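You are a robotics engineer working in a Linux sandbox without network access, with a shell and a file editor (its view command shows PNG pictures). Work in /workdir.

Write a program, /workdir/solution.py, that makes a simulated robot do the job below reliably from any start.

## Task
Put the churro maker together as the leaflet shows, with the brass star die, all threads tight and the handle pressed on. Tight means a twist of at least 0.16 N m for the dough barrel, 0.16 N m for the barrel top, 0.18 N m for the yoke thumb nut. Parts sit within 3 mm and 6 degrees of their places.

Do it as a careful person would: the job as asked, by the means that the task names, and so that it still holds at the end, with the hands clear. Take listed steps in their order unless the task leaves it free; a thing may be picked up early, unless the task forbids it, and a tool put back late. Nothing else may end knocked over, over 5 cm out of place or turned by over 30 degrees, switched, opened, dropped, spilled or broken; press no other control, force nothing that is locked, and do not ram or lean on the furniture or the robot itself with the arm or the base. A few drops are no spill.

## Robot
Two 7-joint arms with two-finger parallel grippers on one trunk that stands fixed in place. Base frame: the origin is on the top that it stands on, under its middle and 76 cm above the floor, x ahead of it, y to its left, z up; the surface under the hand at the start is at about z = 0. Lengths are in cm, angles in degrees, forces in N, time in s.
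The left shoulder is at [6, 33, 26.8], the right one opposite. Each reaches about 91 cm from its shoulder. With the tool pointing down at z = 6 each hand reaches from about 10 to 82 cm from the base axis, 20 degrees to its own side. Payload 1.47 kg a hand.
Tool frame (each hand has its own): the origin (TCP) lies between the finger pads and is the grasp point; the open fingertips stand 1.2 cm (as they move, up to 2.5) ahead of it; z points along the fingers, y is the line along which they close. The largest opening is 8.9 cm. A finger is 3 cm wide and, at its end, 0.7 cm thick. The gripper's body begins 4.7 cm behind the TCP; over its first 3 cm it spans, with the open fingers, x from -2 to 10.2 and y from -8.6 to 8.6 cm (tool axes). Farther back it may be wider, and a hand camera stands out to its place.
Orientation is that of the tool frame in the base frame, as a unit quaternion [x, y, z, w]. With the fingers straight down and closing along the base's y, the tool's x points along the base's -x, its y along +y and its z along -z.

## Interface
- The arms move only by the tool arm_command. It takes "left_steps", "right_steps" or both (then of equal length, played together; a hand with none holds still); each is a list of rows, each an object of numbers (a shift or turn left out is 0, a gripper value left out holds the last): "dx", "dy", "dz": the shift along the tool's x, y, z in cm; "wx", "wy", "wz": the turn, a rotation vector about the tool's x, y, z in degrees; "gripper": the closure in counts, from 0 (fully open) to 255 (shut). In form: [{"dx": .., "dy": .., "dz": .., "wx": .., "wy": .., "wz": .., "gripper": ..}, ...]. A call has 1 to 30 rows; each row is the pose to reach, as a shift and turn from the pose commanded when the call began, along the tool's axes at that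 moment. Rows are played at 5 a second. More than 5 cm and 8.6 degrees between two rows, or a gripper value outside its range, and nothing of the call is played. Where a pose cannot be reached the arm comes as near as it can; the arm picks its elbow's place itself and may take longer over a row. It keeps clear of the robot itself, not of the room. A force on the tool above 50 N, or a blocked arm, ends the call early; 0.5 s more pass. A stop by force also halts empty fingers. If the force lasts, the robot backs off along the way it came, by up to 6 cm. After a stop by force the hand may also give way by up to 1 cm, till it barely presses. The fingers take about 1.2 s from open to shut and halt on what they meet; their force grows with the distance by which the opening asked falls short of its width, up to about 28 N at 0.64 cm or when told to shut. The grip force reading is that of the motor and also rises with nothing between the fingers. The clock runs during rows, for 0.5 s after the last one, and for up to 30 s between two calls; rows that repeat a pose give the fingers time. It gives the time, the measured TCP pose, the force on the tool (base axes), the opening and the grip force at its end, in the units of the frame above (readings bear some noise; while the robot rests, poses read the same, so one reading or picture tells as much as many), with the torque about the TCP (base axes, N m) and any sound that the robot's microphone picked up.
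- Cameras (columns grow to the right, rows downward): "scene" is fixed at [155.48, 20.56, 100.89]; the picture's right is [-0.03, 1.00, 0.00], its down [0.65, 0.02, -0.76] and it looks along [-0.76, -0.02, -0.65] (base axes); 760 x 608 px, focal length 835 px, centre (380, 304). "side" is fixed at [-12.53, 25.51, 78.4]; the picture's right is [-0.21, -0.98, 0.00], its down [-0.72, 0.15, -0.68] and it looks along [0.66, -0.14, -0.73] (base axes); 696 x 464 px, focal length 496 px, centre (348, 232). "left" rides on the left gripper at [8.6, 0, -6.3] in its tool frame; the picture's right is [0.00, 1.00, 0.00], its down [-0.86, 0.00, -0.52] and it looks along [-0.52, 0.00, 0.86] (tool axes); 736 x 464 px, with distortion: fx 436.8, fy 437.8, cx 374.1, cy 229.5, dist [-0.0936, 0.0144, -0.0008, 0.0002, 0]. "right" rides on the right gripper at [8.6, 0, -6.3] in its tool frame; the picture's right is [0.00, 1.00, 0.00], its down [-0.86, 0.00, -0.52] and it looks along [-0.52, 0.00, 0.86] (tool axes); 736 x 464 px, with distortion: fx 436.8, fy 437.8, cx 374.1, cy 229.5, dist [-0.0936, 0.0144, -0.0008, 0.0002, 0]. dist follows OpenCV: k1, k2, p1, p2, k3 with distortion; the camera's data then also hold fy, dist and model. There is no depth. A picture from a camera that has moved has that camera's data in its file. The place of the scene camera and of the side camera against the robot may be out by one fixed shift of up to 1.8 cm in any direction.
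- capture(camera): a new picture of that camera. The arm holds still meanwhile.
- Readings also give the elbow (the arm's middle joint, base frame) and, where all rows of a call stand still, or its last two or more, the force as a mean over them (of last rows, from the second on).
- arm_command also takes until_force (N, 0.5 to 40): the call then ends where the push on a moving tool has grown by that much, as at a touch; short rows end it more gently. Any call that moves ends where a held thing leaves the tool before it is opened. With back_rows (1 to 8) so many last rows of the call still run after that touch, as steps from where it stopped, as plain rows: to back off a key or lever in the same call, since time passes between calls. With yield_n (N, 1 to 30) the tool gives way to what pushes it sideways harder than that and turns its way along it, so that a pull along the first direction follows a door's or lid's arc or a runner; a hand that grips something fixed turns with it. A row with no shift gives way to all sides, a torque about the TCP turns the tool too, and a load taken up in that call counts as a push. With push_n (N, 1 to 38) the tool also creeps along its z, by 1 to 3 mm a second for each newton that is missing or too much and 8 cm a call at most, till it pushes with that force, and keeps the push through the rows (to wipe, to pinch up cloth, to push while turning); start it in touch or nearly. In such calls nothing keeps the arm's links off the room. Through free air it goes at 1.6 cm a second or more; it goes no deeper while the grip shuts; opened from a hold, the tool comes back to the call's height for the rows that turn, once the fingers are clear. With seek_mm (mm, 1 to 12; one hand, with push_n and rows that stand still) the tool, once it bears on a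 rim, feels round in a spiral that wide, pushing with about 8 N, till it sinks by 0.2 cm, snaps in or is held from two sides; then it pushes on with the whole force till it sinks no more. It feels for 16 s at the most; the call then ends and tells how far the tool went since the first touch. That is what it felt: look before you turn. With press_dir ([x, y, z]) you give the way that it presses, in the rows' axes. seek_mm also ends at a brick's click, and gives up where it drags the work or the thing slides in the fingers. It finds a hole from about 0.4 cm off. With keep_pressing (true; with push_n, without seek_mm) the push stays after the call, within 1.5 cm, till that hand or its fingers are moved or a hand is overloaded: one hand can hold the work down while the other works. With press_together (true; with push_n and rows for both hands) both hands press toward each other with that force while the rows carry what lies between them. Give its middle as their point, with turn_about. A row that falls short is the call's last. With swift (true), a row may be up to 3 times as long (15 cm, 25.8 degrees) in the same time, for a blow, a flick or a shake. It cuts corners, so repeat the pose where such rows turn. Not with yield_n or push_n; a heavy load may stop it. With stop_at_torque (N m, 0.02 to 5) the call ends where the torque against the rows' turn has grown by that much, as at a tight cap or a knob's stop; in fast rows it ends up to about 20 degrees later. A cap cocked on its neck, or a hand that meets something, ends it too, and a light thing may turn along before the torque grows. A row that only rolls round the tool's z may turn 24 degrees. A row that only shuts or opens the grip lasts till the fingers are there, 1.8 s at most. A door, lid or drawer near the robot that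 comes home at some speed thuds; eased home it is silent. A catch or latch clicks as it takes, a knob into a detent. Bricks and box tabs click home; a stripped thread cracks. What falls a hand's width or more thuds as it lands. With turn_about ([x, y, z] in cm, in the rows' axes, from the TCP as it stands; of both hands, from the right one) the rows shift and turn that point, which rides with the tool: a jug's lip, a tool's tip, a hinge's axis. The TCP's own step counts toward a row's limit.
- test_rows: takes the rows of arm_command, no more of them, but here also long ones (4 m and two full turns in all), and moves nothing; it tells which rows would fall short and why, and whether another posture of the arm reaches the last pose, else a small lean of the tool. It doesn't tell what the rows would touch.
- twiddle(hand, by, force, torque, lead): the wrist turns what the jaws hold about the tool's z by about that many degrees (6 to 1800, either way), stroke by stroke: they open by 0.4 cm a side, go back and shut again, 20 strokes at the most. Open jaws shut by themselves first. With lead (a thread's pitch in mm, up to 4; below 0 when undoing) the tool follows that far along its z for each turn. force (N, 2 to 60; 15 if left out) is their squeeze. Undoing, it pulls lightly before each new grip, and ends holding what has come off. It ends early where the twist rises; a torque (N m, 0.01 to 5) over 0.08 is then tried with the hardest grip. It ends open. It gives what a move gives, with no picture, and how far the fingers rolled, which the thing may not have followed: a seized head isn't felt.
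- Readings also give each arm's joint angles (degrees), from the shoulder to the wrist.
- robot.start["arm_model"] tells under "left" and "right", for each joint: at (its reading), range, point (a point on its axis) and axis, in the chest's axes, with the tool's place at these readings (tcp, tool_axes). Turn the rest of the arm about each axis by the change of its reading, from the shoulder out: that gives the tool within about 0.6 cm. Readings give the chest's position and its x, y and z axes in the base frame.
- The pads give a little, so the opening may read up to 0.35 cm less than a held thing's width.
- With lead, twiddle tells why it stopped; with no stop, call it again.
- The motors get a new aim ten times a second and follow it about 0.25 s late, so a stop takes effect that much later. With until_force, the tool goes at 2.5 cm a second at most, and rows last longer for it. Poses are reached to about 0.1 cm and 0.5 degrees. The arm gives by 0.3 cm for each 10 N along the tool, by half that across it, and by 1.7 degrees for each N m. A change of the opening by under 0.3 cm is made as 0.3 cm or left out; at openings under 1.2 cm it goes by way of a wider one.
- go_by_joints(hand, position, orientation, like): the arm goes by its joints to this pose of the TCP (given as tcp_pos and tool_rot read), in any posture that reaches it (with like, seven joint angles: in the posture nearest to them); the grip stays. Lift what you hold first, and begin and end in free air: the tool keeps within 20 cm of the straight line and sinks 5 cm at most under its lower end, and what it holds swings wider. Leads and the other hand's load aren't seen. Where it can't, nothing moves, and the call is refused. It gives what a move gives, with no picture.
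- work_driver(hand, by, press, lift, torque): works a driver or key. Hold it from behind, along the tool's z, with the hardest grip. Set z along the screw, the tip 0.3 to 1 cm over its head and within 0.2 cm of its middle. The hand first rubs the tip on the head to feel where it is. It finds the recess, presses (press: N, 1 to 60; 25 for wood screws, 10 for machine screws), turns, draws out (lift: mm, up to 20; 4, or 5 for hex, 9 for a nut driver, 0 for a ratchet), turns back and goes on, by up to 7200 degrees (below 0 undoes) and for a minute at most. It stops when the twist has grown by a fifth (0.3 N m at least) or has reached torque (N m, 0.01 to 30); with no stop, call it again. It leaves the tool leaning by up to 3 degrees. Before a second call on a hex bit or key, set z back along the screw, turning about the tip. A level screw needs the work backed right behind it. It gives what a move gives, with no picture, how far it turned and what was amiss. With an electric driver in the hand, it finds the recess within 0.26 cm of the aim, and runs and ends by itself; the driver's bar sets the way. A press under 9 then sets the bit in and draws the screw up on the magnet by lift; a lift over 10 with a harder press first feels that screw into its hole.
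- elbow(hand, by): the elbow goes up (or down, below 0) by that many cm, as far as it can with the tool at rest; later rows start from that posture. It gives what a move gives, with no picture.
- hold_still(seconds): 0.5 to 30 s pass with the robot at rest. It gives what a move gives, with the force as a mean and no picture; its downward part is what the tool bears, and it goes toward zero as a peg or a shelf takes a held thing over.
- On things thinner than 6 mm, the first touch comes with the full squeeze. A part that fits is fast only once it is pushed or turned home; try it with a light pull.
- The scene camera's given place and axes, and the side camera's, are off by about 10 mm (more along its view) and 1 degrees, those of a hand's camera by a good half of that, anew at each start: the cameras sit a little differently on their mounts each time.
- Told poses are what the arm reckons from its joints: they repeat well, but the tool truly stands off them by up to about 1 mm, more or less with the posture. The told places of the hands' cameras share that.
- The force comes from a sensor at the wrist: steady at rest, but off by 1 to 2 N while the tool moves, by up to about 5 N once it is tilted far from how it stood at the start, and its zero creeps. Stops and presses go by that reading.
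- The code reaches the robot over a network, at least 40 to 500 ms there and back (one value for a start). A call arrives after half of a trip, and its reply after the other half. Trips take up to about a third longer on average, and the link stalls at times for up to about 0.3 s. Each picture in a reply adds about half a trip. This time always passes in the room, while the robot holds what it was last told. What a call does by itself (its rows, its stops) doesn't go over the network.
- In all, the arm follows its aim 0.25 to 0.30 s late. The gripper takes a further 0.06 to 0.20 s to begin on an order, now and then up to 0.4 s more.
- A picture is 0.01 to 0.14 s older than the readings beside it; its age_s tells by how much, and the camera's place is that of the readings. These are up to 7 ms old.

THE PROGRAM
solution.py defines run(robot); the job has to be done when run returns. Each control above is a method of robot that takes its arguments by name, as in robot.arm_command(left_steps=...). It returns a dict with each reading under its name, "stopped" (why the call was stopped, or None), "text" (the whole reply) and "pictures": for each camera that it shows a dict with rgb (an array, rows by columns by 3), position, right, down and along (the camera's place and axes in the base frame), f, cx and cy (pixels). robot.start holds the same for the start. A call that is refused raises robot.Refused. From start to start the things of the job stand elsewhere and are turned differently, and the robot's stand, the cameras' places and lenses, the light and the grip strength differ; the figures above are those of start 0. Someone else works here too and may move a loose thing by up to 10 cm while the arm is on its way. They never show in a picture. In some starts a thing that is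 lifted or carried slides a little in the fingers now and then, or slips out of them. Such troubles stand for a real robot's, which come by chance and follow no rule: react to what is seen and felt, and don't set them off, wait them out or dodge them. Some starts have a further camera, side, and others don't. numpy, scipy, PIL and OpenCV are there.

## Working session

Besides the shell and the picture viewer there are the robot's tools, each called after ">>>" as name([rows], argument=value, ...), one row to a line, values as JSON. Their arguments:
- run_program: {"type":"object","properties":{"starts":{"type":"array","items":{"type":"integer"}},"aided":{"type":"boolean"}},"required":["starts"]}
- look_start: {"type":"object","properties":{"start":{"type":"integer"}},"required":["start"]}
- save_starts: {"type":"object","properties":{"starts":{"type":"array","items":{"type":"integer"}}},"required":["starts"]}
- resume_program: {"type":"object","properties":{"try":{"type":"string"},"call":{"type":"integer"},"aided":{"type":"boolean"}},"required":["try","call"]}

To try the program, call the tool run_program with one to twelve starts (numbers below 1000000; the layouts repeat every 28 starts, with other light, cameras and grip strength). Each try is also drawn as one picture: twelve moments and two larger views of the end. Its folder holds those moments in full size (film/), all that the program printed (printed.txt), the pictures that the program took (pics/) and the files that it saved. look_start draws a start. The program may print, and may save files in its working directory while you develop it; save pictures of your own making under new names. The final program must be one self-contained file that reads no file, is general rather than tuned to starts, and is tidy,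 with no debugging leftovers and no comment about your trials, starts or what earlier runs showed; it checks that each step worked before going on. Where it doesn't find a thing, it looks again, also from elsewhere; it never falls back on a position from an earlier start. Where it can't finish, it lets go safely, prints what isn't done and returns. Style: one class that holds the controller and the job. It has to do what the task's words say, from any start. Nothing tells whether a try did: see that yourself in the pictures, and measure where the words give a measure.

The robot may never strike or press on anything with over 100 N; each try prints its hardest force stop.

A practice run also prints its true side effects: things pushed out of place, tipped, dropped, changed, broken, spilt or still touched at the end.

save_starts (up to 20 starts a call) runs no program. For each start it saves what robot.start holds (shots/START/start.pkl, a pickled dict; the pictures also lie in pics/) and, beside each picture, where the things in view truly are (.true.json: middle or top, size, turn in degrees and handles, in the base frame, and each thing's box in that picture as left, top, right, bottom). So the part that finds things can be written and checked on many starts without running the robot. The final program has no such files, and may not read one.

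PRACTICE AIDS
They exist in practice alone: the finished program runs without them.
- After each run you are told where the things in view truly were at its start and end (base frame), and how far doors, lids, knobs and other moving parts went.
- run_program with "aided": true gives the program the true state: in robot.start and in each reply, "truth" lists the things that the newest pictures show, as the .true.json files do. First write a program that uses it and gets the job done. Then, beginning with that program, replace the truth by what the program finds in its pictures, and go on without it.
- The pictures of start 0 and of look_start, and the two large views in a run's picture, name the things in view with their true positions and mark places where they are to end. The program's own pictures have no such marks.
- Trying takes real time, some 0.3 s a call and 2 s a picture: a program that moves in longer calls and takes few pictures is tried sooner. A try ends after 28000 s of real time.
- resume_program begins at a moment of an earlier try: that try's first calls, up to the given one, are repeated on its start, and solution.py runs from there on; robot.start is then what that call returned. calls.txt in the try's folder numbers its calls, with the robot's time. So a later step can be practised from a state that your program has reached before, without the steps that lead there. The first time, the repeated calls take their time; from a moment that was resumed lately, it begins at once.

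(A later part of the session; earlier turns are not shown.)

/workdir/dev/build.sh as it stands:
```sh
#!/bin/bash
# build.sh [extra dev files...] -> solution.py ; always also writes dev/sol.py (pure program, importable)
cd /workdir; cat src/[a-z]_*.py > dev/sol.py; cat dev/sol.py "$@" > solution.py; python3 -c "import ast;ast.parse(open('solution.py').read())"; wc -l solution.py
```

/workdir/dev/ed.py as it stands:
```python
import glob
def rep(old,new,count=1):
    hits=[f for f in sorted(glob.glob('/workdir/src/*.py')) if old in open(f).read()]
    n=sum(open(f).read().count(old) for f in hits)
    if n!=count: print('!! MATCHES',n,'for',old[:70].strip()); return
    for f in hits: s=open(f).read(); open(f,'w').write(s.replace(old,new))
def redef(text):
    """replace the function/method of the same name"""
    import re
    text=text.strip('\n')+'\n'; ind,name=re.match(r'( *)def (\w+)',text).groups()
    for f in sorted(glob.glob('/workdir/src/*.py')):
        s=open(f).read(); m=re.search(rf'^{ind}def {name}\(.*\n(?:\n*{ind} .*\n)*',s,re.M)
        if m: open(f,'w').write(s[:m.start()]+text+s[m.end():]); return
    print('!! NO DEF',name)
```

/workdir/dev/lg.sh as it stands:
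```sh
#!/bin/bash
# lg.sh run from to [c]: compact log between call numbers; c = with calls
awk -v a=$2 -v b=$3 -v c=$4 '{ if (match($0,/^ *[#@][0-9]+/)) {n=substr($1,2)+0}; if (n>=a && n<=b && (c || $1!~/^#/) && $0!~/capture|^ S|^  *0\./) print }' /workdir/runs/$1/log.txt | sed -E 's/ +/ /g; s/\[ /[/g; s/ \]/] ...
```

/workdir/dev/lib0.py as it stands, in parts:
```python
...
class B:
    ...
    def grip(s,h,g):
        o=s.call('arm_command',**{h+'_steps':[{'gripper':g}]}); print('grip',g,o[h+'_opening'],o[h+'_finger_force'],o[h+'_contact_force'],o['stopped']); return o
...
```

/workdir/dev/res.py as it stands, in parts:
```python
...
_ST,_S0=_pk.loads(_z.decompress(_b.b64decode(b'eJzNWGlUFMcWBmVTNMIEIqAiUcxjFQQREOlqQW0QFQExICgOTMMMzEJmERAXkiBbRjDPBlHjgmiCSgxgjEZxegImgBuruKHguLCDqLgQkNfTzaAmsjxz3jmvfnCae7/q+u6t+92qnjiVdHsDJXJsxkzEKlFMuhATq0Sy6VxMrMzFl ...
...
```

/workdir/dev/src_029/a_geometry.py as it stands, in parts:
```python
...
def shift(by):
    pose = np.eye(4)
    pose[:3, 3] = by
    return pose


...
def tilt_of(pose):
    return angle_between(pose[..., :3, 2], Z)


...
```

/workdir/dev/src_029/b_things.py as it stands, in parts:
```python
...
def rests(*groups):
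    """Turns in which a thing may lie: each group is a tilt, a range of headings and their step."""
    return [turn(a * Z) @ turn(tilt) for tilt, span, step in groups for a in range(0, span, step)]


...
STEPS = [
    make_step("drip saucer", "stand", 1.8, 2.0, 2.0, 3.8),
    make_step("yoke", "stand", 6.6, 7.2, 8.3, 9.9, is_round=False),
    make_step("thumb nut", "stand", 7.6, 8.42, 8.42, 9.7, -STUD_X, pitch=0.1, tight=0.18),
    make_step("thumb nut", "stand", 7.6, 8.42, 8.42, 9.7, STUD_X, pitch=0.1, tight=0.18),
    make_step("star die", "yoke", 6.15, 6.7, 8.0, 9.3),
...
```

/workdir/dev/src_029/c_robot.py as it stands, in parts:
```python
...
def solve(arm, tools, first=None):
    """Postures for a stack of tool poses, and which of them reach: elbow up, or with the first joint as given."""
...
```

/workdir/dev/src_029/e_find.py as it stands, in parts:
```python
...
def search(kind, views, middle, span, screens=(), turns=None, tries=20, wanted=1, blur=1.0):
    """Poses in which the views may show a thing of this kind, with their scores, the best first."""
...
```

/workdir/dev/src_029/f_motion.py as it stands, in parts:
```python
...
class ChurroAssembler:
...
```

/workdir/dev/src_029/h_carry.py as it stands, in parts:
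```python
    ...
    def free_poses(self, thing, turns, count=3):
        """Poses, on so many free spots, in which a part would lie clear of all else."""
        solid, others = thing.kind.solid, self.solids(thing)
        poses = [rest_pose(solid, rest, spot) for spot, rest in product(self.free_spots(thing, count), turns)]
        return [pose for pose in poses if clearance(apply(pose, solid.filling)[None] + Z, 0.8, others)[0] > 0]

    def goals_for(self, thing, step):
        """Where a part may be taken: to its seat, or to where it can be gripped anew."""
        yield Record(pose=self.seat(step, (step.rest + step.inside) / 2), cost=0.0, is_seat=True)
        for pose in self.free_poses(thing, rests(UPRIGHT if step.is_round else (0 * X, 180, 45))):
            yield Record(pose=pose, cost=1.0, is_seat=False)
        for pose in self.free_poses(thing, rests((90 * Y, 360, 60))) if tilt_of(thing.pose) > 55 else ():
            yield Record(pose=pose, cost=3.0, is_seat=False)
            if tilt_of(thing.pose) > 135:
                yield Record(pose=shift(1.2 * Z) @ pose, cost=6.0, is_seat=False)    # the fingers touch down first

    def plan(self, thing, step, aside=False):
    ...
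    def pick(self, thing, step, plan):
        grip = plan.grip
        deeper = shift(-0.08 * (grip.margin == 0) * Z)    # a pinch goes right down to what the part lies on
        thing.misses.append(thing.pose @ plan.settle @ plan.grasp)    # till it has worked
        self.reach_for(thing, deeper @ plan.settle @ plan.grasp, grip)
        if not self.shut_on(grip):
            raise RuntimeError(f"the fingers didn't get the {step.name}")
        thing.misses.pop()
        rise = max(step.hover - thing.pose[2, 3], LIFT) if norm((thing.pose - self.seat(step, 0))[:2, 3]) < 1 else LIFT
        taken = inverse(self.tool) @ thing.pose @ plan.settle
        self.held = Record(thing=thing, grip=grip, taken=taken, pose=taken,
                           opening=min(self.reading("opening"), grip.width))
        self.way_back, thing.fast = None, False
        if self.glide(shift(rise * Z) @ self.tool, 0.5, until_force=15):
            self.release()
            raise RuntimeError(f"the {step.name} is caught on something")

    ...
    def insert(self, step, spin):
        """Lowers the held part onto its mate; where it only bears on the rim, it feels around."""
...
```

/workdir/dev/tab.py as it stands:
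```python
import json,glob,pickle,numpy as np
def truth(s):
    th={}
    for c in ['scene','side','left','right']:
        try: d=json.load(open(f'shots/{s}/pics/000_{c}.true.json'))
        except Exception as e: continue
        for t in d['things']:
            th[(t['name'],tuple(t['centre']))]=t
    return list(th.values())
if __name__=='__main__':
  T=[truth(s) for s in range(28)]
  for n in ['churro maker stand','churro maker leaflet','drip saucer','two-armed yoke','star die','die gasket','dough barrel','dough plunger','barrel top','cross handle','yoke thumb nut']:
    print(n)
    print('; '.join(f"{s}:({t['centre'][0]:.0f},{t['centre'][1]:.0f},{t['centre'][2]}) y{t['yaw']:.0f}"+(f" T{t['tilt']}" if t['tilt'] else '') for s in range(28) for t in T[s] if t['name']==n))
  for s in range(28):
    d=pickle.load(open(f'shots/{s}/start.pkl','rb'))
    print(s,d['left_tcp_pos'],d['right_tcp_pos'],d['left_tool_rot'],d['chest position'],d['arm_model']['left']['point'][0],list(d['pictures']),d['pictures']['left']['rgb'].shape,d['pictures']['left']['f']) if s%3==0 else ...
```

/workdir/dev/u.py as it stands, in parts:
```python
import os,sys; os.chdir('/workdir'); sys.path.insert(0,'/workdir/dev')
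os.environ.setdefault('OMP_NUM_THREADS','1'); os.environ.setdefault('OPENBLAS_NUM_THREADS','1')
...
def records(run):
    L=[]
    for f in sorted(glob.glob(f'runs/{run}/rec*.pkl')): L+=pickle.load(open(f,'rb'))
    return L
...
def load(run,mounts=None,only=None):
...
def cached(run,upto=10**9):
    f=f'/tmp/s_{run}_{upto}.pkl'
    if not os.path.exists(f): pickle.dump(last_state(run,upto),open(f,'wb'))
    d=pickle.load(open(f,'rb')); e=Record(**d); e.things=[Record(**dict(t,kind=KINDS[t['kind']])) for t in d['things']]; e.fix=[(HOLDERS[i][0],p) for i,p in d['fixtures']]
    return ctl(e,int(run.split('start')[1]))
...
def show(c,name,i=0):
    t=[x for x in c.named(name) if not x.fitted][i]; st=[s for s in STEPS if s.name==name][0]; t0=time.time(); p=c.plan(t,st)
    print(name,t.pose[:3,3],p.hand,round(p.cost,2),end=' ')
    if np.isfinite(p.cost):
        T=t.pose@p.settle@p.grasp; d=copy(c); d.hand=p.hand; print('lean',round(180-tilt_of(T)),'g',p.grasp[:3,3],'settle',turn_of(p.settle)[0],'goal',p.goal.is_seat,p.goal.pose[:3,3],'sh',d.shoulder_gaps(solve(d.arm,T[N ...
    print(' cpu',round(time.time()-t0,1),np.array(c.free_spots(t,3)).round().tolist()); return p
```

```bash
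cd /workdir && sed -n 60,140p dev/u.py | cut -c1-200; dev/lg.sh 029_start329 636 648 c; grep -l "barrel top.*ttilt\(9[0-9]\|8[0-9]\|1[0-7][0-9]\|180\) " runs/*/log.txt | while read f; do echo -n "$f: "; grep "inspect.*barrel top" $f | sed -E 's/.*ttilt([0-9]+).*/\1/' | tr '\n' ' '; echo; done
```

```text
        n+=k.get('n0',0) if name=='start' else 1
        if n>upto: return E
        if isinstance(o,str): continue
        if 'left_tcp_pos' in o: st={a:b for a,b in o.items() if a!='pictures'}
        if name=='capture' and k['camera'] in HANDS: V.append((n,k['camera'],o,st))
    return E
def views_of(e,count=3):
    R=[]
    for n,h,o,st in e.raw[-count:]:
        v=make_view(unpack(o)['pictures'][h],e.mounts[h],[(finger_solid(st[h+'_opening']),tool_of(st,h))]); v.n=n; v.truth=o.get('truth'); v.state=st; v.hand=h; R.append(v)
    return R
def screens_of(e,t): return e.fix+[(o.kind.hull,o.pose) for o in e.things if o is not t and not o.lost]
def subject(e):
    V=views_of(e); p=np.mean([(v.fingers[0][1]@shift(11*Z))[:3,3] for v in V],0)
    return min([t for t in e.things if not t.fitted and t.kind.slack is LOOSE],key=lambda t:norm((apply(t.pose,t.kind.solid.centre)-p)[:2])),V
def ev(s,n):
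    d=pickle.load(open(f'/tmp/i_{s}_{n}.pkl','rb')); e=Record(**d); e.things=[Record(**dict(t,kind=KINDS[t['kind']])) for t in d['things']]; e.fix=[(HOLDERS[i][0],p) for i,p in d['fixtures']]; return 
def ctl(e,s=0):
    from mock import Mock
    r=Mock(s%28); c=ChurroAssembler(r); c.things=e.things; c.stand=e.things[0]; c.fixtures+=e.fix; c.unseen_height=0.; c.hand=e.hand; c.state=e.st; c.mounts=e.mounts; return c
def last_state(run,upto=10**9):
    S=None
    for f in sorted(glob.glob(f'runs/{run}/rec*.pkl')):
        for name,k,o in pickle.load(open(f,'rb')):
            if name=='state':
                if k['n']<=upto: S=dict(k,st=st)
            elif not isinstance(o,str) and 'left_tcp_pos' in o: st={a:b for a,b in o.items() if a!='pictures'}
    return S
def cached(run,upto=10**9):
    f=f'/tmp/s_{run}_{upto}.pkl'
    if not os.path.exists(f): pickle.dump(last_state(run,upto),open(f,'wb'))
    d=pickle.load(open(f,'rb')); e=Record(**d); e.things=[Record(**dict(t,kind=KINDS[t['kind']])) for t in d['things']]; e.fix=[(HOLDERS[i][0],p) for i,p in d['fixtures']]
    return ctl(e,int(run.split('start')[1]))
def why(c,t):
    name=t.kind.name; G,C=grasps_of(name); print(name,t.pose[:3,[0,2,3]].T.ravel()); f=lambda:(C+c.grasp_costs(t,t.pose,LIFT)).min()
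    for c.hand in HANDS:
        s=f'  {c.hand} {f():.1f}'; al=c.things
        if np.isinf(f()):
            c.things=[t]; s+=f' alone {f():.1f}'
            for o in al*bool(np.isfinite(f())):
                c.things=[x for x in al if x is not o]; v=f(); s+=f' -{o.kind.name} {v:.1f}'*bool(np.isfinite(v))
        c.things=al; print(s)
    c.hand='left'; print('  spots',np.array(c.free_spots(t,3)).round().tolist())
def show(c,name,i=0):
    t=[x for x in c.named(name) if not x.fitted][i]; st=[s for s in STEPS if s.name==name][0]; t0=time.time(); p=c.plan(t,st)
    print(name,t.pose[:3,3],p.hand,round(p.cost,2),end=' ')
    if np.isfinite(p.cost):
        T=t.pose@p.settle@p.grasp; d=copy(c); d.hand=p.hand; print('lean',round(180-tilt_of(T)),'g',p.grasp[:3,3],'settle',turn_of(p.settle)[0],'goal',p.goal.is_seat,p.goal.pose[:3,3],'sh',d.shoulder_
    print(' cpu',round(time.time()-t0,1),np.array(c.free_spots(t,3)).round().tolist()); return p
 #636 arm l p[66.4,37.2,5.95] F[.9,-.2,.2] Tz-.08 w6.8/.0 
 #637 arm l p[65.6,33.87,2.73] F[.5,-.5,.5] Tz-.05 w6.8/.1 
 #638 arm l p[65.59,33.94,2.76] F[.5,-.4,.9] Tz-.06 w5.52/24.0 
 #639 arm l p[65.56,33.9,5.25] F[.8,-.1,-.3] Tz-.07 w5.52/24.4 
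 #640 go_ l p[65.56,33.96,15.13] F[.8,-.1,-.2] Tz-.07 w5.52/24.4 
 #641 go_ l p[55.02,50.74,15.18] F[-.5,.1,-.5] Tz-.05 w5.52/24.4 
 #642 go_ l p[55.02,50.7,7.44] F[-.5,.1,-.5] Tz-.05 w5.52/24.1 
@643 held: [.55 -.03 1.18] ax[-40.45 -.27] barrel top tilt90.3 err[.07 -.06 .11] ttilt91 [.79]
 #644 arm l p[54.95,50.93,6.89] F[-.7,.2,-.4] Tz-.06 w5.52/23.5 
 #645 arm l p[55.01,50.81,5.02] F[-.7,.6,.7] Tz-.03 w5.52/23.9  row 15 : t
 #646 arm l p[55.01,50.81,5.01] F[-.6,.5,.3] Tz-.03 w6.76/.0 
 #647 arm l p[57.01,47.45,8.88] F[-.7,.0,.1] Tz-.08 w6.76/.1 
@647 put_down: [.79]
@647 plan: left cost4.75 lean45/45 g[.18 -.68 2.78] [34.73 13.15 .9]
 #648 arm l p[57.0,47.48,8.87] F[-.7,.1,.0] Tz-.07 w8.84/.2 
runs/029_start329/log.txt: 9 0 180 180 180 180 180 180 180 180 180 180 180 180 
```

```bash
cd /workdir && cat > /tmp/e2.py <<'EOF'
import sys; sys.path.insert(0,'/workdir/dev')
from ed import *
rep('''        for pose in self.free_poses(thing, rests((90 * Y, 360, 60))) if tilt_of(thing.pose) > 55 else ():
            yield Record(pose=pose, cost=3.0, is_seat=False)
            if tilt_of(thing.pose) > 135:
                yield Record(pose=shift(1.2 * Z) @ pose, cost=6.0, is_seat=False)    # the fingers touch down first
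''','''        if tilt_of(thing.pose) > 55:
            tilt = 60 if step.name == "barrel top" else 90    # that one would tip back from its edge
            poses = self.free_poses(thing, rests((tilt * Y, 360, 60)))
            rises = (0, 1.2, 2.4, 3.4) if tilt_of(thing.pose) > 135 else [0]    # the hand may touch down first
            for rise, pose in product(rises, poses):
                yield Record(pose=shift(rise * Z) @ pose, cost=3 + 2.5 * rise, is_seat=False)
''')
EOF
python3 /tmp/e2.py; ls dev; cat > /tmp/t1.py <<'EOF'
import sys; sys.path.insert(0,'/workdir/dev')
from u import *
c=cached('029_start329',633)
p=show(c,'barrel top')
print(p.goal.pose, 180-tilt_of(p.goal.pose@p.spin@p.grasp))
print(solve(c.arm,(p.goal.pose@p.spin@p.grasp)[None]))
EOF
python3 /tmp/t1.py
```

```text
arm.py
build.sh
cal.pkl
cam.py
crop.py
dbg.py
dims.py
e1.py
e2.py
e3.py
ed.py
fuzz.py
heldpic.py
heldset.py
heldtest.py
kin.py
lay.py
leaf.py
leaf2.py
leaf3.py
lg.sh
lib0.py
lib1.py
lib2.py
m.py
m2.py
meas.py
mk.py
mkres.py
mock.py
mont.py
odd.py
pic.py
rec.py
replay.py
res.py
show.py
sol.py
src_024
src_025
src_029
sum.sh
t.py
tab.py
th29.pkl
th31.pkl
th32.pkl
th37.pkl
th40.pkl
th44.pkl
th45.pkl
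th49.pkl
th50.pkl
th55.pkl
trace.py
u.py
x_arm.py
x_flip.py
barrel top [65.3  32.75  2.28] left 17.05 lean 61 g [-0.    1.64 -0.15] settle 0.0 goal False [35.68 13.15  5.72] sh [5.] cpu 15.3 [[54.0, 52.0, 1.0], [63.0, 33.0, 0.0], [35.0, 13.0, 1.0]]
[[-0.5  -0.   -0.87 35.68]
 [ 0.   -1.    0.   13.15]
 [-0.87  0.    0.5   5.72]
 [ 0.    0.    0.    1.  ]] 60.00000000006614
(array([[19.65, 39.75,  1.  , 98.05, 17.51, 99.92, 14.23]]), array([ True]))
```

```bash
cd /workdir && cat > /tmp/t2.py <<'EOF'
import sys; sys.path.insert(0,'/workdir/dev')
from u import *
n=-1
for name,k,o in records('029_start328'):
    if name=='state': continue
    n+=1
    if not isinstance(o,str) and o.get('stopped') and 'torque' not in o['stopped'] and 'twist' not in o['stopped']: print(n,o['stopped'][:170])
EOF
python3 /tmp/t2.py
```

```text
69 stopped in row 14 (left hand): the force on the tool changed by as much as was asked; the commanded pose now lies on the row's line, as far along as the tool got
91 stopped in row 5 (left hand): the held thing left the tool; the commanded pose is now the measured one
114 stopped in row 24 (left hand): the force on the tool changed by as much as was asked; the commanded pose now lies on the row's line, as far along as the tool got
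146 stopped in row 11 (left hand): the force on the tool changed by as much as was asked; the commanded pose now lies on the row's line, as far along as the tool got
224 stopped in row 10 (left hand): the force on the tool changed by as much as was asked; the commanded pose now lies on the row's line, as far along as the tool got
227 stopped in row 5 (left hand): the force on the tool changed by as much as was asked; the commanded pose now lies on the row's line, as far along as the tool got
309 stopped in row 22 (left hand): the force on the tool changed by as much as was asked; the commanded pose now lies on the row's line, as far along as the tool got
330 stopped in row 1 (left hand): the force on the tool passed its limit at 68 N (the readings are from after the stop); the commanded pose is now the measured one
345 stopped in row 4 (left hand): the held thing left the tool; the commanded pose is now the measured one
359 stopped in row 4 (left hand): the held thing left the tool; the commanded pose is now the measured one
383 stopped in row 11 (left hand): the force on the tool changed by as much as was asked; the commanded pose now lies on the row's line, as far along as the tool got
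436 stopped in row 25 (left hand): the force on the tool changed by as much as was asked; the commanded pose now lies on the row's line, as far along as the tool got
504 stopped in row 19 (left hand): the force on the tool changed by as much as was asked; the commanded pose now lies on the row's line, as far along as the tool got
539 stopped in row 17 (left hand): the force on the tool changed by as much as was asked; the commanded pose now lies on the row's line, as far along as the tool got
540 stopped in row 4 (left hand): the force on the tool changed by as much as was asked; the commanded pose now lies on the row's line, as far along as the tool got
543 stopped in row 5 (left hand): the force on the tool changed by as much as was asked; the commanded pose now lies on the row's line, as far along as the tool got
546 stopped in row 6 (left hand): the force on the tool changed by as much as was asked; the commanded pose now lies on the row's line, as far along as the tool got
608 stopped in row 13 (left hand): the force on the tool changed by as much as was asked; the commanded pose now lies on the row's line, as far along as the tool got
623 stopped in row 5 (left hand): the held thing left the tool; the commanded pose is now the measured one
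646 stopped in row 18 (left hand): the force on the tool changed by as much as was asked; the commanded pose now lies on the row's line, as far along as the tool got
```

```bash
cd /workdir && sed -n '/^@31[0-9] /,/^@346 /p' runs/029_start328/log.txt | grep -v "capture\|hol r" | sed -E 's/ q\[[^]]*\]//' | cut -c1-170 | head -40; cat dev/mkres.py; python3 - <<'EOF'
import sys; sys.path.insert(0,'/workdir/dev')
from u import *
import re
for f in sorted(glob.glob('runs/02[5-9]*/log.txt')):
    L=open(f).read().split('\n')
    for i,l in enumerate(L):
        if 'reach_for: gasket' in l:
            pl=[x for x in L[:i] if 'plan:' in x][-1]
            a=[x for x in L[:i] if ' arm ' in x][-1]; b=[x for x in L[i:] if ' arm ' in x][:2]
            g=lambda s:re.search(r'F\[[^]]*\]',s).group(0)+re.search(r' w[0-9.]+',s).group(0)
            print(f[5:17],re.search(r'lean.*\] s',pl).group(0)[:-2] if 'seat' in pl else '',re.search(r'at\[.*?\]',l).group(0)[-6:],g(a),'S'*('stopped' in a),g(b[0]),re.search(r' w[0-9.]+',b[1]).group(0),'S'*('stopped' in b[1]))
EOF
```

```text
@318 t601 inspect: =0.72 star die at[49.03 25.93  7.88] tilt0.0 rel[ 0.01 -0.06  6.28] err[-0.07  0.03  0.18] ttilt0 [0.79 0.03 0.01 0.56 0.73 0.72]
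@318 t601 do_step:  [0.58 0.73 0.73 0.82 0.7  0.65 0.7  0.62 0.69 0.79 0.03 0.01]
The star die is in place.
@318 t601 plan: left cost2.01 lean15/15 g[0.83 1.83 2.92] seat []
  #319 arm l t604 p[48.97,25.96,19.39] F[-0.1,0.1,-0.1] Tz0.0 w8.88/0.1 
  #320 go_ l t607 p[29.2,0.84,13.15] F[0.1,-0.2,0.0] Tz0.01 w8.88/0.1 
  #322 go_ l t611 p[29.15,0.81,13.07] F[0.0,0.0,-0.2] Tz0.01 w8.88/0.1 
  #324 go_ l t615 p[29.14,0.8,13.12] F[-0.2,-0.3,-0.3] Tz0.01 w8.88/0.1 
@325 t615 inspect: =0.84 gasket at[29.14  0.81  1.94] tilt0.0 err[-0.06  0.11  0.04] ttilt0 [0.69 0.84 0.84 0.79]
@325 t615 plan: left cost1.98 lean15/15 g[0.83 1.83 2.92] seat []
  #326 go_ l t619 p[30.99,1.61,9.86] F[0.0,-0.5,-0.4] Tz0.0 w8.88/0.1 
  #328 arm l t621 p[30.78,1.82,8.91] F[0.2,-0.3,-0.2] Tz0.02 w1.89/0.1 
  #329 arm l t624 p[30.04,2.55,4.64] F[-0.1,0.1,0.0] Tz0.02 w1.89/0.2 
@329 t624 reach_for: gasket at[29.14  0.76  1.93] tilt0.0 err[-0.06  0.06  0.03] ttilt0 [0.8]
  #330 arm l t626 p[30.05,2.57,4.73] F[-0.4,0.0,-0.4] Tz0.0 w0.0/22.5 stopped in row 1 (left hand): th
Trying again: the fingers didn't get the gasket.
  #331 arm l t627 p[30.09,2.56,4.74] F[-0.2,-0.4,-0.2] Tz0.0 w2.19/0.2 
  #332 arm l t629 p[30.99,1.55,9.89] F[-0.3,0.2,0.0] Tz0.01 w2.19/0.2 
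@332 t629 recover:  []
@332 t629 plan: left cost2.42 lean15/15 g[ 1.98 -0.33  2.92] seat []
  #333 arm l t632 p[30.97,1.58,9.93] F[-0.2,0.1,0.0] Tz0.01 w8.83/0.0 
  #334 go_ l t635 p[29.17,0.72,13.19] F[-0.4,-0.2,-0.2] Tz0.02 w8.83/0.1 
  #336 go_ l t638 p[29.11,0.75,13.1] F[0.0,-0.4,-0.3] Tz0.01 w8.83/0.0 
  #338 go_ l t642 p[29.11,0.76,13.14] F[-0.3,-0.5,-0.1] Tz0.01 w8.83/0.0 
@339 t642 inspect: =0.83 gasket at[29.84 -2.2   1.66] tilt11.5 err[-0.06  0.1   0.06] ttilt11 [0.68 0.83 0.76]
@339 t642 plan: left cost2.22 lean15/4 g[0.2  2.   2.92] seat []
  #340 go_ l t646 p[31.83,-2.49,9.59] F[-0.1,-0.2,-0.1] Tz0.01 w8.83/0.1 
  #342 arm l t648 p[31.79,-2.58,8.58] F[-0.3,-0.2,-0.3] Tz0.02 w1.89/0.1 
  #343 arm l t651 p[31.92,-2.89,4.19] F[0.1,-0.7,0.0] Tz0.01 w1.89/0.2 
@343 t651 reach_for: gasket at[29.81 -2.23  1.66] tilt11.5 err[-0.09  0.07  0.06] ttilt11 [0.78]
  #344 arm l t653 p[31.99,-2.85,4.22] F[-0.5,-0.8,1.4] Tz0.03 w0.49/25.6 
  #345 arm l t654 p[31.96,-2.84,5.58] F[0.0,-0.2,-0.4] Tz0.01 w0.0/22.6 stopped in row 4 (left hand): th
Trying again: the gasket slipped out of the fingers.
  #346 arm l t655 p[31.95,-2.84,5.58] F[0.0,-0.1,-0.3] Tz0.01 w2.19/0.1 
@346 t655 recover:  []
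# mkres.py RUN CALL -> dev/res.py : restores the traced state at that call
from u import *
import base64,zlib
run,n=sys.argv[1],int(sys.argv[2]); S=None; off=int(sys.argv[3]) if len(sys.argv)>3 else 0
for f in sorted(glob.glob(f'runs/{run}/rec*.pkl')):
    for name,k,o in pickle.load(open(f,'rb')):
        if name=='start': st={a:o[a] for a in('arm_model','chest position') if a in o}
        if name=='state' and k['n']<=n: S=k
print(S['what'],S['n'],[t['kind'] for t in S['things'] if t['fitted']],S['held'])
open('dev/res.py','w').write(f'''
import base64 as _b,zlib as _z
_ST,_S0=_pk.loads(_z.decompress(_b.b64decode({base64.b64encode(zlib.compress(pickle.dumps((S,st))))!r})))
_init=ChurroAssembler.__init__
def _i(c,robot):
    for k,v in _S0.items(): robot.start.setdefault(k,v)
    robot.log[0][2].update(_S0); robot.n={n}; robot.log[0][1]['n0']={n}; _init(c,robot)
def _sv(c):
    c.hand,c.mounts,c.unseen_height=_ST['hand'],_ST['mounts'],0.
    c.fixtures+=[(HOLDERS[i][0],p) for i,p in _ST['fixtures']]
    for t in _ST['things']: vars(c.add_thing(t['kind'],t['pose'])).update({{k:v for k,v in t.items() if k!='kind'}})
    c.stand=c.things[0]
ChurroAssembler.__init__=_i; ChurroAssembler.survey=_sv
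_ds=ChurroAssembler.do_step
ChurroAssembler.do_step=lambda c,s:STEPS.index(s)<sum(t['fitted'] for t in _ST['things']) or _ds(c,s)
''')
025_start224 lean15/15 g[1.27 1.55 2.92]  1.94] F[-0.2,0.2,-0.8] w1.84  F[0.5,0.2,0.2] w0.48  w0.48 
025_start225 lean15/15 g[0.33 1.98 2.92]  1.92] F[0.3,-0.2,0.4] w1.89  F[0.5,-0.4,1.0] w0.49  w0.0 
025_start225 lean15/15 g[0.33 1.98 2.92]  1.92] F[0.0,-0.2,0.3] w1.78  F[-0.1,0.5,1.5] w0.53  w0.53 
025_start227 lean15/15 g[1.27 1.55 2.92]  1.92] F[0.3,-0.4,0.5] w1.8  F[0.4,-0.9,2.2] w0.55  w0.55 
025_start229 lean15/15 g[0.83 1.83 2.92]  1.92] F[1.4,0.1,-0.2] w1.89  F[0.8,0.0,0.4] w0.58  w0.58 
025_start240 lean15/15 g[1.27 1.55 2.92]  1.94] F[0.5,0.7,1.4] w1.89  F[0.8,1.3,2.8] w0.51  w0.49 
025_start242 lean15/15 g[1.27 1.55 2.92]  1.91] F[0.3,-1.0,-0.4] w1.79  F[1.4,-0.6,0.8] w0.48  w0.48 
025_start244 lean15/15 g[0.83 1.83 2.92]  1.89] F[0.0,-1.7,0.1] w1.91  F[-0.6,-1.1,3.2] w0.56  w0.56 
025_start246 lean15/15 g[-0.71  1.88  2.92]  1.94] F[-0.1,-0.5,1.0] w1.89  F[-0.5,-0.5,1.0] w0.48  w0.48 
025_start246 lean15/15 g[1.88 0.71 2.92]  0.29] F[0.4,-0.6,-1.3] w1.91  F[0.6,-0.7,0.4] w0.48  w0.48 
025_start248 lean15/15 g[0.83 1.83 2.92]  1.91] F[-0.4,-0.4,-0.2] w1.8  F[-0.3,0.2,0.6] w0.52  w0.52 
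025_start249 lean15/15 g[1.83 0.83 2.92]  1.84] F[0.6,0.0,-0.2] w1.83  F[0.3,-0.3,0.0] w0.53  w0.53 
025_start249 lean15/7 g[-1.88 -0.71  2.92]  9.31] F[-0.8,0.5,2.3] w1.8  F[0.5,-1.9,1.0] w0.53  w0.47 
025_start251 lean15/15 g[0.83 1.83 2.92]  1.82] F[-0.6,0.4,2.4] w1.8  F[-0.9,0.5,3.7] w0.57  w0.51 
026_start230 lean15/15 g[0.83 1.83 2.92]  1.9 ] F[0.8,0.4,-0.3] w1.85  F[1.6,0.9,1.3] w0.53  w0.49 
026_start236 lean15/15 g[-0.2   2.    2.92]  1.93] F[0.1,-0.4,0.0] w1.82  F[-0.4,-0.6,0.6] w0.57  w0.57 
026_start250 lean15/15 g[1.98 0.33 2.92]  1.91] F[0.4,0.6,0.0] w1.89  F[-0.1,0.2,1.3] w0.56  w0.56 
026_start252 lean15/15 g[1.27 1.55 2.92]  1.94] F[0.5,0.0,-0.4] w1.84  F[0.9,0.6,1.3] w0.51  w0.51 
026_start268 lean15/15 g[1.27 1.55 2.92]  1.91] F[0.0,0.0,0.3] w1.83  F[-0.2,-0.2,0.8] w0.47  w0.47 
026_start274 lean15/15 g[-0.71  1.88  2.92]  1.62] F[-0.2,-0.4,0.6] w1.83 S F[-0.1,0.8,3.3] w0.47  w0.47 
026_start277 lean15/15 g[1.83 0.83 2.92]  1.89] F[-0.4,-0.6,-0.7] w1.92  F[-0.9,0.0,1.2] w0.53  w0.53 
026_start278 lean15/15 g[1.98 0.33 2.92]  1.85] F[0.5,-0.4,0.3] w1.88  F[0.0,-1.0,1.7] w0.56  w0.56 
026_start278 lean15/15 g[1.98 0.33 2.92]  1.84] F[0.4,-0.4,0.5] w1.88  F[0.4,-1.8,1.8] w0.52  w0.52 
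026_start296 lean15/15 g[1.27 1.55 2.92]  1.87] F[0.0,-0.2,0.5] w1.87  F[0.5,1.0,2.5] w0.51  w0.48 
026_start324 lean15/15 g[1.27 1.55 2.92]  1.9 ] F[0.6,0.4,0.4] w1.8  F[0.5,1.0,2.2] w0.52  w0.48 
029_start325 lean15/15 g[1.27 1.55 2.92]  1.92] F[-0.1,0.2,0.6] w1.88  F[0.1,1.1,2.2] w0.53  w0.0 
029_start325 lean15/15 g[1.27 1.55 2.92]  1.92] F[-0.1,0.6,0.4] w1.88  F[0.5,0.9,1.5] w0.53  w0.48 
029_start326 lean15/15 g[1.27 1.55 2.92]  1.91] F[-0.8,0.4,-0.6] w1.83  F[-0.7,-0.1,0.3] w0.48  w0.48 
029_start328 lean15/15 g[0.83 1.83 2.92]  1.93] F[-0.1,0.1,0.0] w1.89  F[-0.4,0.0,-0.4] w0.0  w2.19 
029_start328 lean15/4 g[0.2  2.   2.92]  1.66] F[0.1,-0.7,0.0] w1.89  F[-0.5,-0.8,1.4] w0.49  w0.0 S
029_start328 lean15/4 g[0.2  2.   2.92]  1.64] F[-0.1,0.0,-0.2] w1.89  F[-0.6,0.3,0.5] w0.51  w0.0 S
029_start328 lean15/4 g[0.71 1.88 2.92]  1.64] F[-0.3,-0.2,-0.5] w1.81  F[-0.4,-0.3,0.1] w0.49  w0.49 
029_start329 lean15/15 g[0.83 1.83 2.92]  1.94] F[-0.3,0.4,0.2] w1.88  F[0.1,0.3,1.8] w0.48  w0.48 
029_start330 lean15/15 g[-0.71  1.88  2.92]  2.03] F[0.0,0.2,-0.2] w1.89  F[0.2,0.2,-0.4] w0.48  w0.48 
029_start331 lean15/15 g[0.83 1.83 2.92]  1.88] F[0.1,-0.5,1.0] w1.84  F[0.3,-0.1,2.2] w0.6  w0.56 
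029_start332 lean15/15 g[0.83 1.83 2.92]  1.92] F[0.3,-0.6,0.6] w1.87  F[0.0,-0.3,0.9] w0.49  w0.49 
029_start334 lean15/15 g[1.98 0.33 2.92]  1.9 ] F[1.1,0.0,-1.3] w1.85  F[1.1,0.2,1.4] w0.0  w2.18 
029_start334 lean15/15 g[-0.2   2.    2.92]  1.92] F[0.6,0.4,-1.4] w1.85  F[0.7,0.3,-0.5] w0.48  w0.48 
029_start352 lean15/15 g[1.27 1.55 2.92]  1.92] F[0.6,0.5,0.3] w1.92  F[0.6,1.2,2.1] w0.51  w0.48 
029_start362 lean15/15 g[1.98 0.33 2.92]  1.92] F[-0.1,0.1,0.1] w1.83  F[-0.2,0.2,0.6] w0.55  w0.55 
029_start380 lean15/15 g[1.27 1.55 2.92]  1.88] F[0.1,0.1,-0.4] w1.79  F[-0.1,-0.2,0.8] w0.47  w0.47 
029_start408 lean15/15 g[1.27 1.55 2.92]  1.92] F[0.2,-0.6,1.1] w1.91  F[0.2,-0.7,1.5] w0.47  w0.47 
029_start408 lean15/15 g[1.27 1.55 2.92]  1.18] F[0.5,-0.5,1.3] w1.87  F[0.3,-1.3,2.0] w0.47  w0.47 
```

```bash
cd /workdir && python3 - <<'EOF'
import sys; sys.path.insert(0,'/workdir/dev')
from u import *
import re
R=[]
for f in sorted(glob.glob('runs/02[0-9]*/log.txt')):
    L=open(f).read().split('\n')
    for i,l in enumerate(L):
        if 'reach_for: gasket' in l and 'tilt0.' in l:
            pl=[x for x in L[:i] if 'plan:' in x][-1]
            if 'lean15/15' not in pl: continue
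            gz=float(re.search(r' g\[(.*?)\]',pl).group(1).split()[2]); z=float(re.search(r'at\[(.*?)\]',l).group(1).split()[2])
            if not 1.7<z<2.2: continue
            a=[x for x in L[:i] if ' arm ' in x][-1]; b=[x for x in L[i:] if ' arm ' in x][:2]
            P=lambda s,k:float(re.search(k+r'\[([^]]*)\]',s).group(1).split(',')[2]); W=lambda s:float(re.search(r' w([0-9.]+)',s).group(1))
            a0=[x for x in L[:i] if ' arm ' in x][-2]
            R.append((z-.225+gz-.08,P(a,' p'),P(b[0],' p'),P(a,'F')-P(a0,'F'),P(b[0],'F')-P(a0,'F'),W(b[0]),W(b[1])))
R=np.array(R); R=R[np.argsort(R[:,1])]; print(len(R)); print(R[:8]); print(R[-28:]); print(np.sort(R[:,1]-R[:,0])[[0,5,-10,-5,-2,-1]]); print(R[(R[:,5]<.2)|(R[:,6]<.2)])
EOF
```

```text
80
[[ 4.46  4.42  4.53 -0.1   1.2   0.52  0.52]
 [ 4.51  4.45  4.54  0.1   1.6   0.55  0.53]
 [ 4.47  4.46  4.51  0.    1.2   0.47  0.47]
 [ 4.52  4.46  4.58  0.    0.8   0.52  0.52]
 [ 4.49  4.47  4.52  0.4   1.    0.56  0.56]
 [ 4.48  4.47  4.54  0.1   2.1   0.51  0.48]
 [ 4.54  4.47  4.56 -0.1   1.7   0.51  0.48]
 [ 4.43  4.48  4.53  0.1   1.    0.57  0.57]]
[[ 4.5   4.56  4.56 -0.1   1.8   0.53  0.53]
 [ 4.55  4.56  4.58 -0.1   1.6   0.51  0.51]
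 [ 4.54  4.56  4.59  0.    0.6   0.49  0.  ]
 [ 4.49  4.56  4.61  0.2   1.4   0.47  0.47]
 [ 4.52  4.57  4.6   0.    0.3   0.49  0.49]
 [ 4.52  4.57  4.64 -0.3   2.8   0.53  0.48]
 [ 4.54  4.57  4.6  -0.2   1.    0.53  0.53]
 [ 4.55  4.57  4.58 -0.2  -0.2   0.48  0.48]
 [ 4.49  4.57  4.61  0.    1.6   0.53  0.48]
 [ 4.54  4.57  4.58  0.1   0.6   0.56  0.48]
 [ 4.54  4.58  4.61  0.1   0.3   0.47  0.47]
 [ 4.57  4.58  4.58 -0.1   0.4   0.55  0.55]
 [ 4.57  4.58  4.62  0.3   1.    0.48  0.48]
 [ 4.54  4.58  4.58  0.1   0.6   0.55  0.55]
 [ 4.51  4.59  4.71 -0.4   2.3   0.    2.18]
 [ 4.52  4.6   4.64  0.2   1.1   0.48  0.48]
 [ 4.52  4.6   4.6   0.1   0.8   0.51  0.51]
 [ 4.58  4.6   4.59  0.1   0.2   0.47  0.47]
 [ 4.46  4.6   4.6   0.2   0.4   0.53  0.53]
 [ 4.59  4.6   4.61 -0.1   0.1   0.56  0.56]
 [ 4.55  4.62  4.69  0.4   2.    0.48  0.48]
 [ 4.55  4.62  4.63  0.1   1.1   0.48  0.48]
 [ 4.57  4.62  4.61  0.3   0.3   0.47  0.47]
 [ 4.55  4.63  4.73  1.3   2.7   0.51  0.49]
 [ 4.54  4.63  4.66  0.4   0.7   0.49  0.49]
 [ 4.54  4.64  4.73  0.2  -0.2   0.    2.19]
 [ 4.66  4.67  4.67  0.2   0.2   0.47  0.47]
 [ 4.64  4.67  4.65  0.1  -0.1   0.48  0.48]]
[-0.07 -0.04  0.07  0.08  0.09  0.14]
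[[ 4.54  4.52  4.55  0.3   0.8   0.52  0.  ]
 [ 4.54  4.53  4.6   0.    1.6   0.53  0.  ]
 [ 4.54  4.56  4.59  0.    0.6   0.49  0.  ]
 [ 4.51  4.59  4.71 -0.4   2.3   0.    2.18]
 [ 4.54  4.64  4.73  0.2  -0.2   0.    2.19]]
```

```bash
cd /workdir && python3 - <<'EOF'
import sys; sys.path.insert(0,'/workdir/dev')
from ed import *
rep('shift(-0.08 * (grip.margin == 0) * Z)','shift(-0.15 * (grip.margin == 0) * Z)')
s=open('/workdir/dev/mkres.py').read()
a=s.index('_ds=ChurroAssembler.do_step'); s=s[:a]+"del STEPS[:sum(t['fitted'] for t in _ST['things'])]\n''')\n"
open('/workdir/dev/mkres.py','w').write(s)
EOF
cd dev && python3 mkres.py 029_start329 626 && cd .. && dev/build.sh dev/rec.py dev/res.py dev/trace.py; sed -n '625,628p' runs/029_start329/calls.txt | cut -c1-100
```

```text
plan 626 ['gasket', 'drip saucer', 'star die', 'thumb nut', 'thumb nut', 'plunger', 'yoke', 'barrel'] None
1931 solution.py
625 1300.2 s go_by_joints
626 1300.6 s capture
627 1310.2 s arm_command
628 1312.2 s go_by_joints
```

>>> resume_program(try="029_start329", call=626, aided=true)

```text
start 329: the program ran to its end; ended at 1631 s after 142 calls; force stops 0; side effects: none; picture: runs/030_start329/film.png
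truly, at the start (base frame, cm): churro maker stand middle [45.2, 32.5, 4.4], turned 64.0 degrees; drip saucer middle [34.5, 13.2, 1.7], turned 54.0 degrees; two-armed yoke middle [20.5, 0.7, 0.9], turned -35.0 degrees; star die middle [17.5, 19.5, 2.5], turned 19.0 degrees; die gasket middle [28.6, 5.2, 1.9], turned 54.0 degrees; dough plunger middle [59.8, 63.6, 8.2], turned 59.0 degrees; yoke thumb nut middle [72.8, 37.8, 1.1], turned 106.0 degrees; yoke thumb nut middle [78.6, 44.2, 1.2], turned 55.0 degrees; dough barrel middle [47.1, 56.8, 3.6], turned 175.0 degrees; barrel top middle [78.1, 55.5, 1.5], turned -165.0 degrees; cross handle middle [63.8, 52.6, 2.0], turned -98.0 degrees; churro maker leaflet middle [24.9, 57.1, 13.3], turned 57.0 degrees; plain die middle [42.6, 7.3, 2.6], turned 54.0 degrees; churro barrel board middle [61.5, 51.7, 0.7], turned 54.0 degrees; churro die board middle [30.8, 9.8, 1.2], turned 54.0 degrees
truly, at the end (base frame, cm): churro maker stand middle [45.1, 32.6, 4.4], turned 65.0 degrees; drip saucer middle [45.1, 32.6, 2.6], turned -122.0 degrees; two-armed yoke middle [45.1, 32.6, 7.5], turned -116.0 degrees; star die middle [45.2, 32.7, 7.7], turned 65.0 degrees; die gasket middle [45.2, 32.7, 9.2], turned 107.0 degrees; dough plunger middle [45.1, 32.6, 16.8], turned -29.0 degrees; yoke thumb nut middle [42.5, 27.0, 8.7], turned 30.0 degrees; yoke thumb nut middle [47.8, 38.2, 8.7], turned 169.0 degrees; dough barrel middle [45.1, 32.6, 13.2], turned -55.0 degrees; barrel top middle [45.1, 32.6, 18.8], turned -1.0 degrees; cross handle middle [45.1, 32.6, 24.0], turned 64.0 degrees; churro maker leaflet middle [24.9, 57.1, 13.3], turned 57.0 degrees
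truly, parts that move: capper bell slides from 0 (shut) to 20 (open) mm: -0 at the start, -0 to -0 on the way, -0 at the end
END sim 1631 real 482 cpu 54 calls 768
```

```bash
cd /workdir && dev/lg.sh 030_start329 626 690 | head -30; grep heard runs/030_start329/log.txt | cut -c1-50,120-260; dev/lg.sh 029_start352 170 184 c; grep -A3 -B2 "#175 REF" runs/029_start352/log.txt | cut -c1-100
```

```text
@626 survey: fix4 
@626 plan: left cost17.08 lean120/61 g[-. 1.64 -.15] [35.68 13.15 5.72]
@633 inspect: =.82 barrel top tilt178.9 err[.09 -.03 .1] ttilt180 [.62 .82 .6]
@633 plan: left cost17.03 lean120/61 g[-. 1.64 -.15] [35.68 13.15 5.72]
@646 held: [.63 .03 1.58] ax[-49.77 -.19] barrel top tilt59.8 err[.03 -. -.] ttilt59 [.5]
@650 put_down: [.5]
@650 plan: left cost2.98 lean15/45 g[. .36 2.13] seat
@657 inspect: =.85 barrel top err[.1 -.05 .08] [.67 .85 .85 .83]
@657 plan: left cost.46 lean0/0 g[-. . 2.35] seat
@667 held: [-.11 -.02 2.38] ax[.43 .47] barrel top tilt.7 rel[.04 .12 25.43] err[.05 .03 .03] [.76]
@670 line_up: seat[45.09 32.63] off[-.12 -.02] [.76 .7]
@673 held: [-.04 -.03 2.4] ax[.33 .47] barrel top tilt.1 rel[-.05 .05 25.45] err[.03 .03 .05] [.72]
@676 insert: True z18.43 [.76 .7 .72]
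@685 inspect: =.78 barrel top rel[-.02 .05 18.42] err[.08 .03 .12] [.74 .23 .29 -1. .32 .78 .78]
  #758 arm l t1612 p[45.28,32.62,27.58] q[1,-17,-1
 #170 elb l p[80.93,12.68,3.9] F[.1,.6,.1] Tz-.06 w2.59/27.5 
 #171 arm l p[81.0,12.72,5.16] F[-.2,.0,-.4] Tz-.02 w2.59/27.0 
 #172 elb l p[80.99,12.69,5.12] F[.4,.0,-.2] Tz-.04 w2.59/27.3 
 #173 arm l p[80.92,12.6,6.43] F[.3,.1,.0] Tz-.05 w2.59/27.3 
 #174 go_ l p[59.45,34.87,40.56] F[.2,1.0,-.2] Tz-.01 w2.59/27.1 
 #175 REFUSED go_by_joints it found no way there; nothing moved
 #176 go_ l p[50.35,36.93,46.69] F[.3,.2,-.6] Tz-.03 w2.56/27.1 
 #177 go_ l p[44.77,32.07,41.83] F[.3,.1,-.1] Tz.0 w2.56/28.1 
 #178 go_ l p[34.66,-6.97,7.08] F[.0,.7,-.6] Tz.07 w2.56/27.8 
@179 held: [-1.99 -.01 3.21] ax[40.68 .21] thumb nut tilt.3 err[.02 -.01 .21] ttilt1 [.75]
 #180 arm l p[34.69,-7.08,6.63] F[.0,.2,-.4] Tz.02 w2.56/27.1 
 #181 arm l p[34.67,-7.02,4.74] F[-.5,.2,.7] Tz.01 w2.56/27.5  row 15 : t
 #182 arm l p[34.67,-7.02,4.73] F[-.4,.2,.2] Tz.02 w3.68/.0 
 #183 arm l p[38.39,-5.99,8.63] F[-.9,.4,.3] Tz.06 w3.68/.0 
@183 put_down: [.75]
@183 plan: left cost.07 lean0/0 g[-. . 3.6] seat
 #184 arm l p[38.42,-6.0,8.64] F[-.6,.5,.3] Tz.06 w8.83/.0 
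  #173 arm l t286 p[80.92,12.6,6.43] q[173,-59,-150,78,23,12,-65] F[0.3,0.1,0.0] Tz-0.05 w2.59/27.3 
  #174 go_ l t289 p[59.45,34.87,40.56] q[152,-16,-150,70,-3,95,-63] F[0.2,1.0,-0.2] Tz-0.01 w2.59/27
  #175 REFUSED go_by_joints it found no way there; nothing moved
  #176 go_ l t292 p[50.35,36.93,46.69] q[63,-14,-63,85,0,95,-65] F[0.3,0.2,-0.6] Tz-0.03 w2.56/27.1 
  #177 go_ l t294 p[44.77,32.07,41.83] q[-18,-15,19,100,0,95,-64] F[0.3,0.1,-0.1] Tz0.0 w2.56/28.1 
  #178 go_ l t296 p[34.66,-6.97,7.08] q[34,36,5,98,33,77,-142] F[0.0,0.7,-0.6] Tz0.07 w2.56/27.8 
```

```bash
cd /workdir; ls shots/19 shots/19/pics runs/025_start243 runs/025_start243/film | head -60; python3 -c "
import json
for t in json.load(open('/workdir/shots/19/pics/000_scene.true.json')): print(t)
" | cut -c1-230
```

```text
runs/025_start243:
calls.txt
film
film.png
log.txt
pics
printed.txt
rec00.pkl
solution.py

runs/025_start243/film:
00_0s.png
01_6s.png
02_6s.png
03_9s.png
04_15s.png
05_15s.png
06_23s.png
07_23s.png
08_28s.png
09_35s.png
10_35s.png
11_35s.png

shots/19:
pics
start.pkl

shots/19/pics:
000_left.json
000_left.png
000_left.true.json
000_right.json
000_right.png
000_right.true.json
000_scene.json
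000_scene.png
000_scene.true.json
000_side.json
000_side.png
000_side.true.json
time_s
things
```

```bash
cd /workdir && python3 -c "
import json,cv2,numpy as np,glob
for t in json.load(open('/workdir/shots/19/pics/000_scene.true.json'))['things']: print({k:v for k,v in t.items() if k!='box'})
a=cv2.imread('shots/19/pics/000_scene.png'); b=cv2.imread('shots/19/pics/000_side.png')
P=sorted(glob.glob('runs/025_start243/pics/*left.png')); print(P)
c=[cv2.imread(p) for p in (P[1],P[-1])]
top=np.hstack([cv2.resize(a,(736,589)),cv2.resize(b,(736,589))]); cv2.imwrite('v/a.png',np.vstack([top,np.hstack(c)]))
" | cut -c1-250
```

```text
{'name': 'churro maker stand', 'centre': [46.3, -1.0, 4.4], 'size': [19.0, 14.0, 8.7], 'yaw': 35.0, 'tilt': 0, 'foot_top_z': [0.0, 8.7]}
{'name': 'drip saucer', 'centre': [22.4, 4.2, 1.6], 'size': [5.8, 5.8, 1.6], 'yaw': -98.0, 'tilt': 17, 'foot_top_z': [-0.4, 3.5]}
{'name': 'two-armed yoke', 'centre': [21.7, -8.0, 1.8], 'size': [15.2, 5.8, 1.8], 'yaw': 35.0, 'tilt': 0, 'foot_top_z': [0.9, 2.7]}
{'name': 'star die', 'centre': [28.4, -22.3, 2.5], 'size': [4.4, 4.4, 3.1], 'yaw': 110.0, 'tilt': 2, 'foot_top_z': [0.8, 4.1]}
{'name': 'die gasket', 'centre': [22.5, -17.8, 1.9], 'size': [4.4, 4.4, 0.5], 'yaw': 35.0, 'tilt': 0, 'foot_top_z': [1.6, 2.1]}
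{'name': 'dough plunger', 'centre': [79.4, 23.2, 2.3], 'size': [3.9, 3.9, 14.6], 'yaw': 80.0, 'tilt': 94, 'foot_top_z': [-0.9, 5.6]}
{'name': 'yoke thumb nut', 'centre': [69.7, -0.3, 2.0], 'size': [2.6, 2.6, 2.2], 'yaw': -36.0, 'tilt': 0, 'foot_top_z': [0.9, 3.1]}
{'name': 'yoke thumb nut', 'centre': [83.3, 9.5, 2.0], 'size': [2.6, 2.6, 2.2], 'yaw': 166.0, 'tilt': 0, 'foot_top_z': [0.9, 3.1]}
{'name': 'barrel top', 'centre': [79.9, 20.4, 1.8], 'size': [5.6, 5.6, 2.2], 'yaw': 4.0, 'tilt': 15, 'foot_top_z': [-0.3, 3.9]}
{'name': 'cross handle', 'centre': [71.3, 13.1, 2.0], 'size': [11.0, 2.2, 2.2], 'yaw': 46.0, 'tilt': 0, 'foot_top_z': [0.9, 3.1]}
{'name': 'plain die', 'centre': [36.4, -20.2, 2.6], 'size': [4.4, 4.4, 3.1], 'yaw': 35.0, 'tilt': 0, 'foot_top_z': [1.0, 4.1]}
{'name': 'churro die board', 'centre': [26.0, -14.1, 1.2], 'size': [20.0, 33.0, 2.4], 'yaw': 35.0, 'tilt': 0, 'foot_top_z': [0.0, 2.4]}
{'name': 'churro maker leaflet', 'centre': [58.3, 20.4, 9.0], 'size': [42.0, 19.3, 26.5], 'yaw': 68.0, 'tilt': 106, 'foot_top_z': [-3.9, 21.8]}
['runs/025_start243/pics/000_left.png', 'runs/025_start243/pics/009_left.png', 'runs/025_start243/pics/012_left.png', 'runs/025_start243/pics/014_left.png', 'runs/025_start243/pics/017_left.png', 'runs/025_start243/pics/019_left.png', 'runs/025_start
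```

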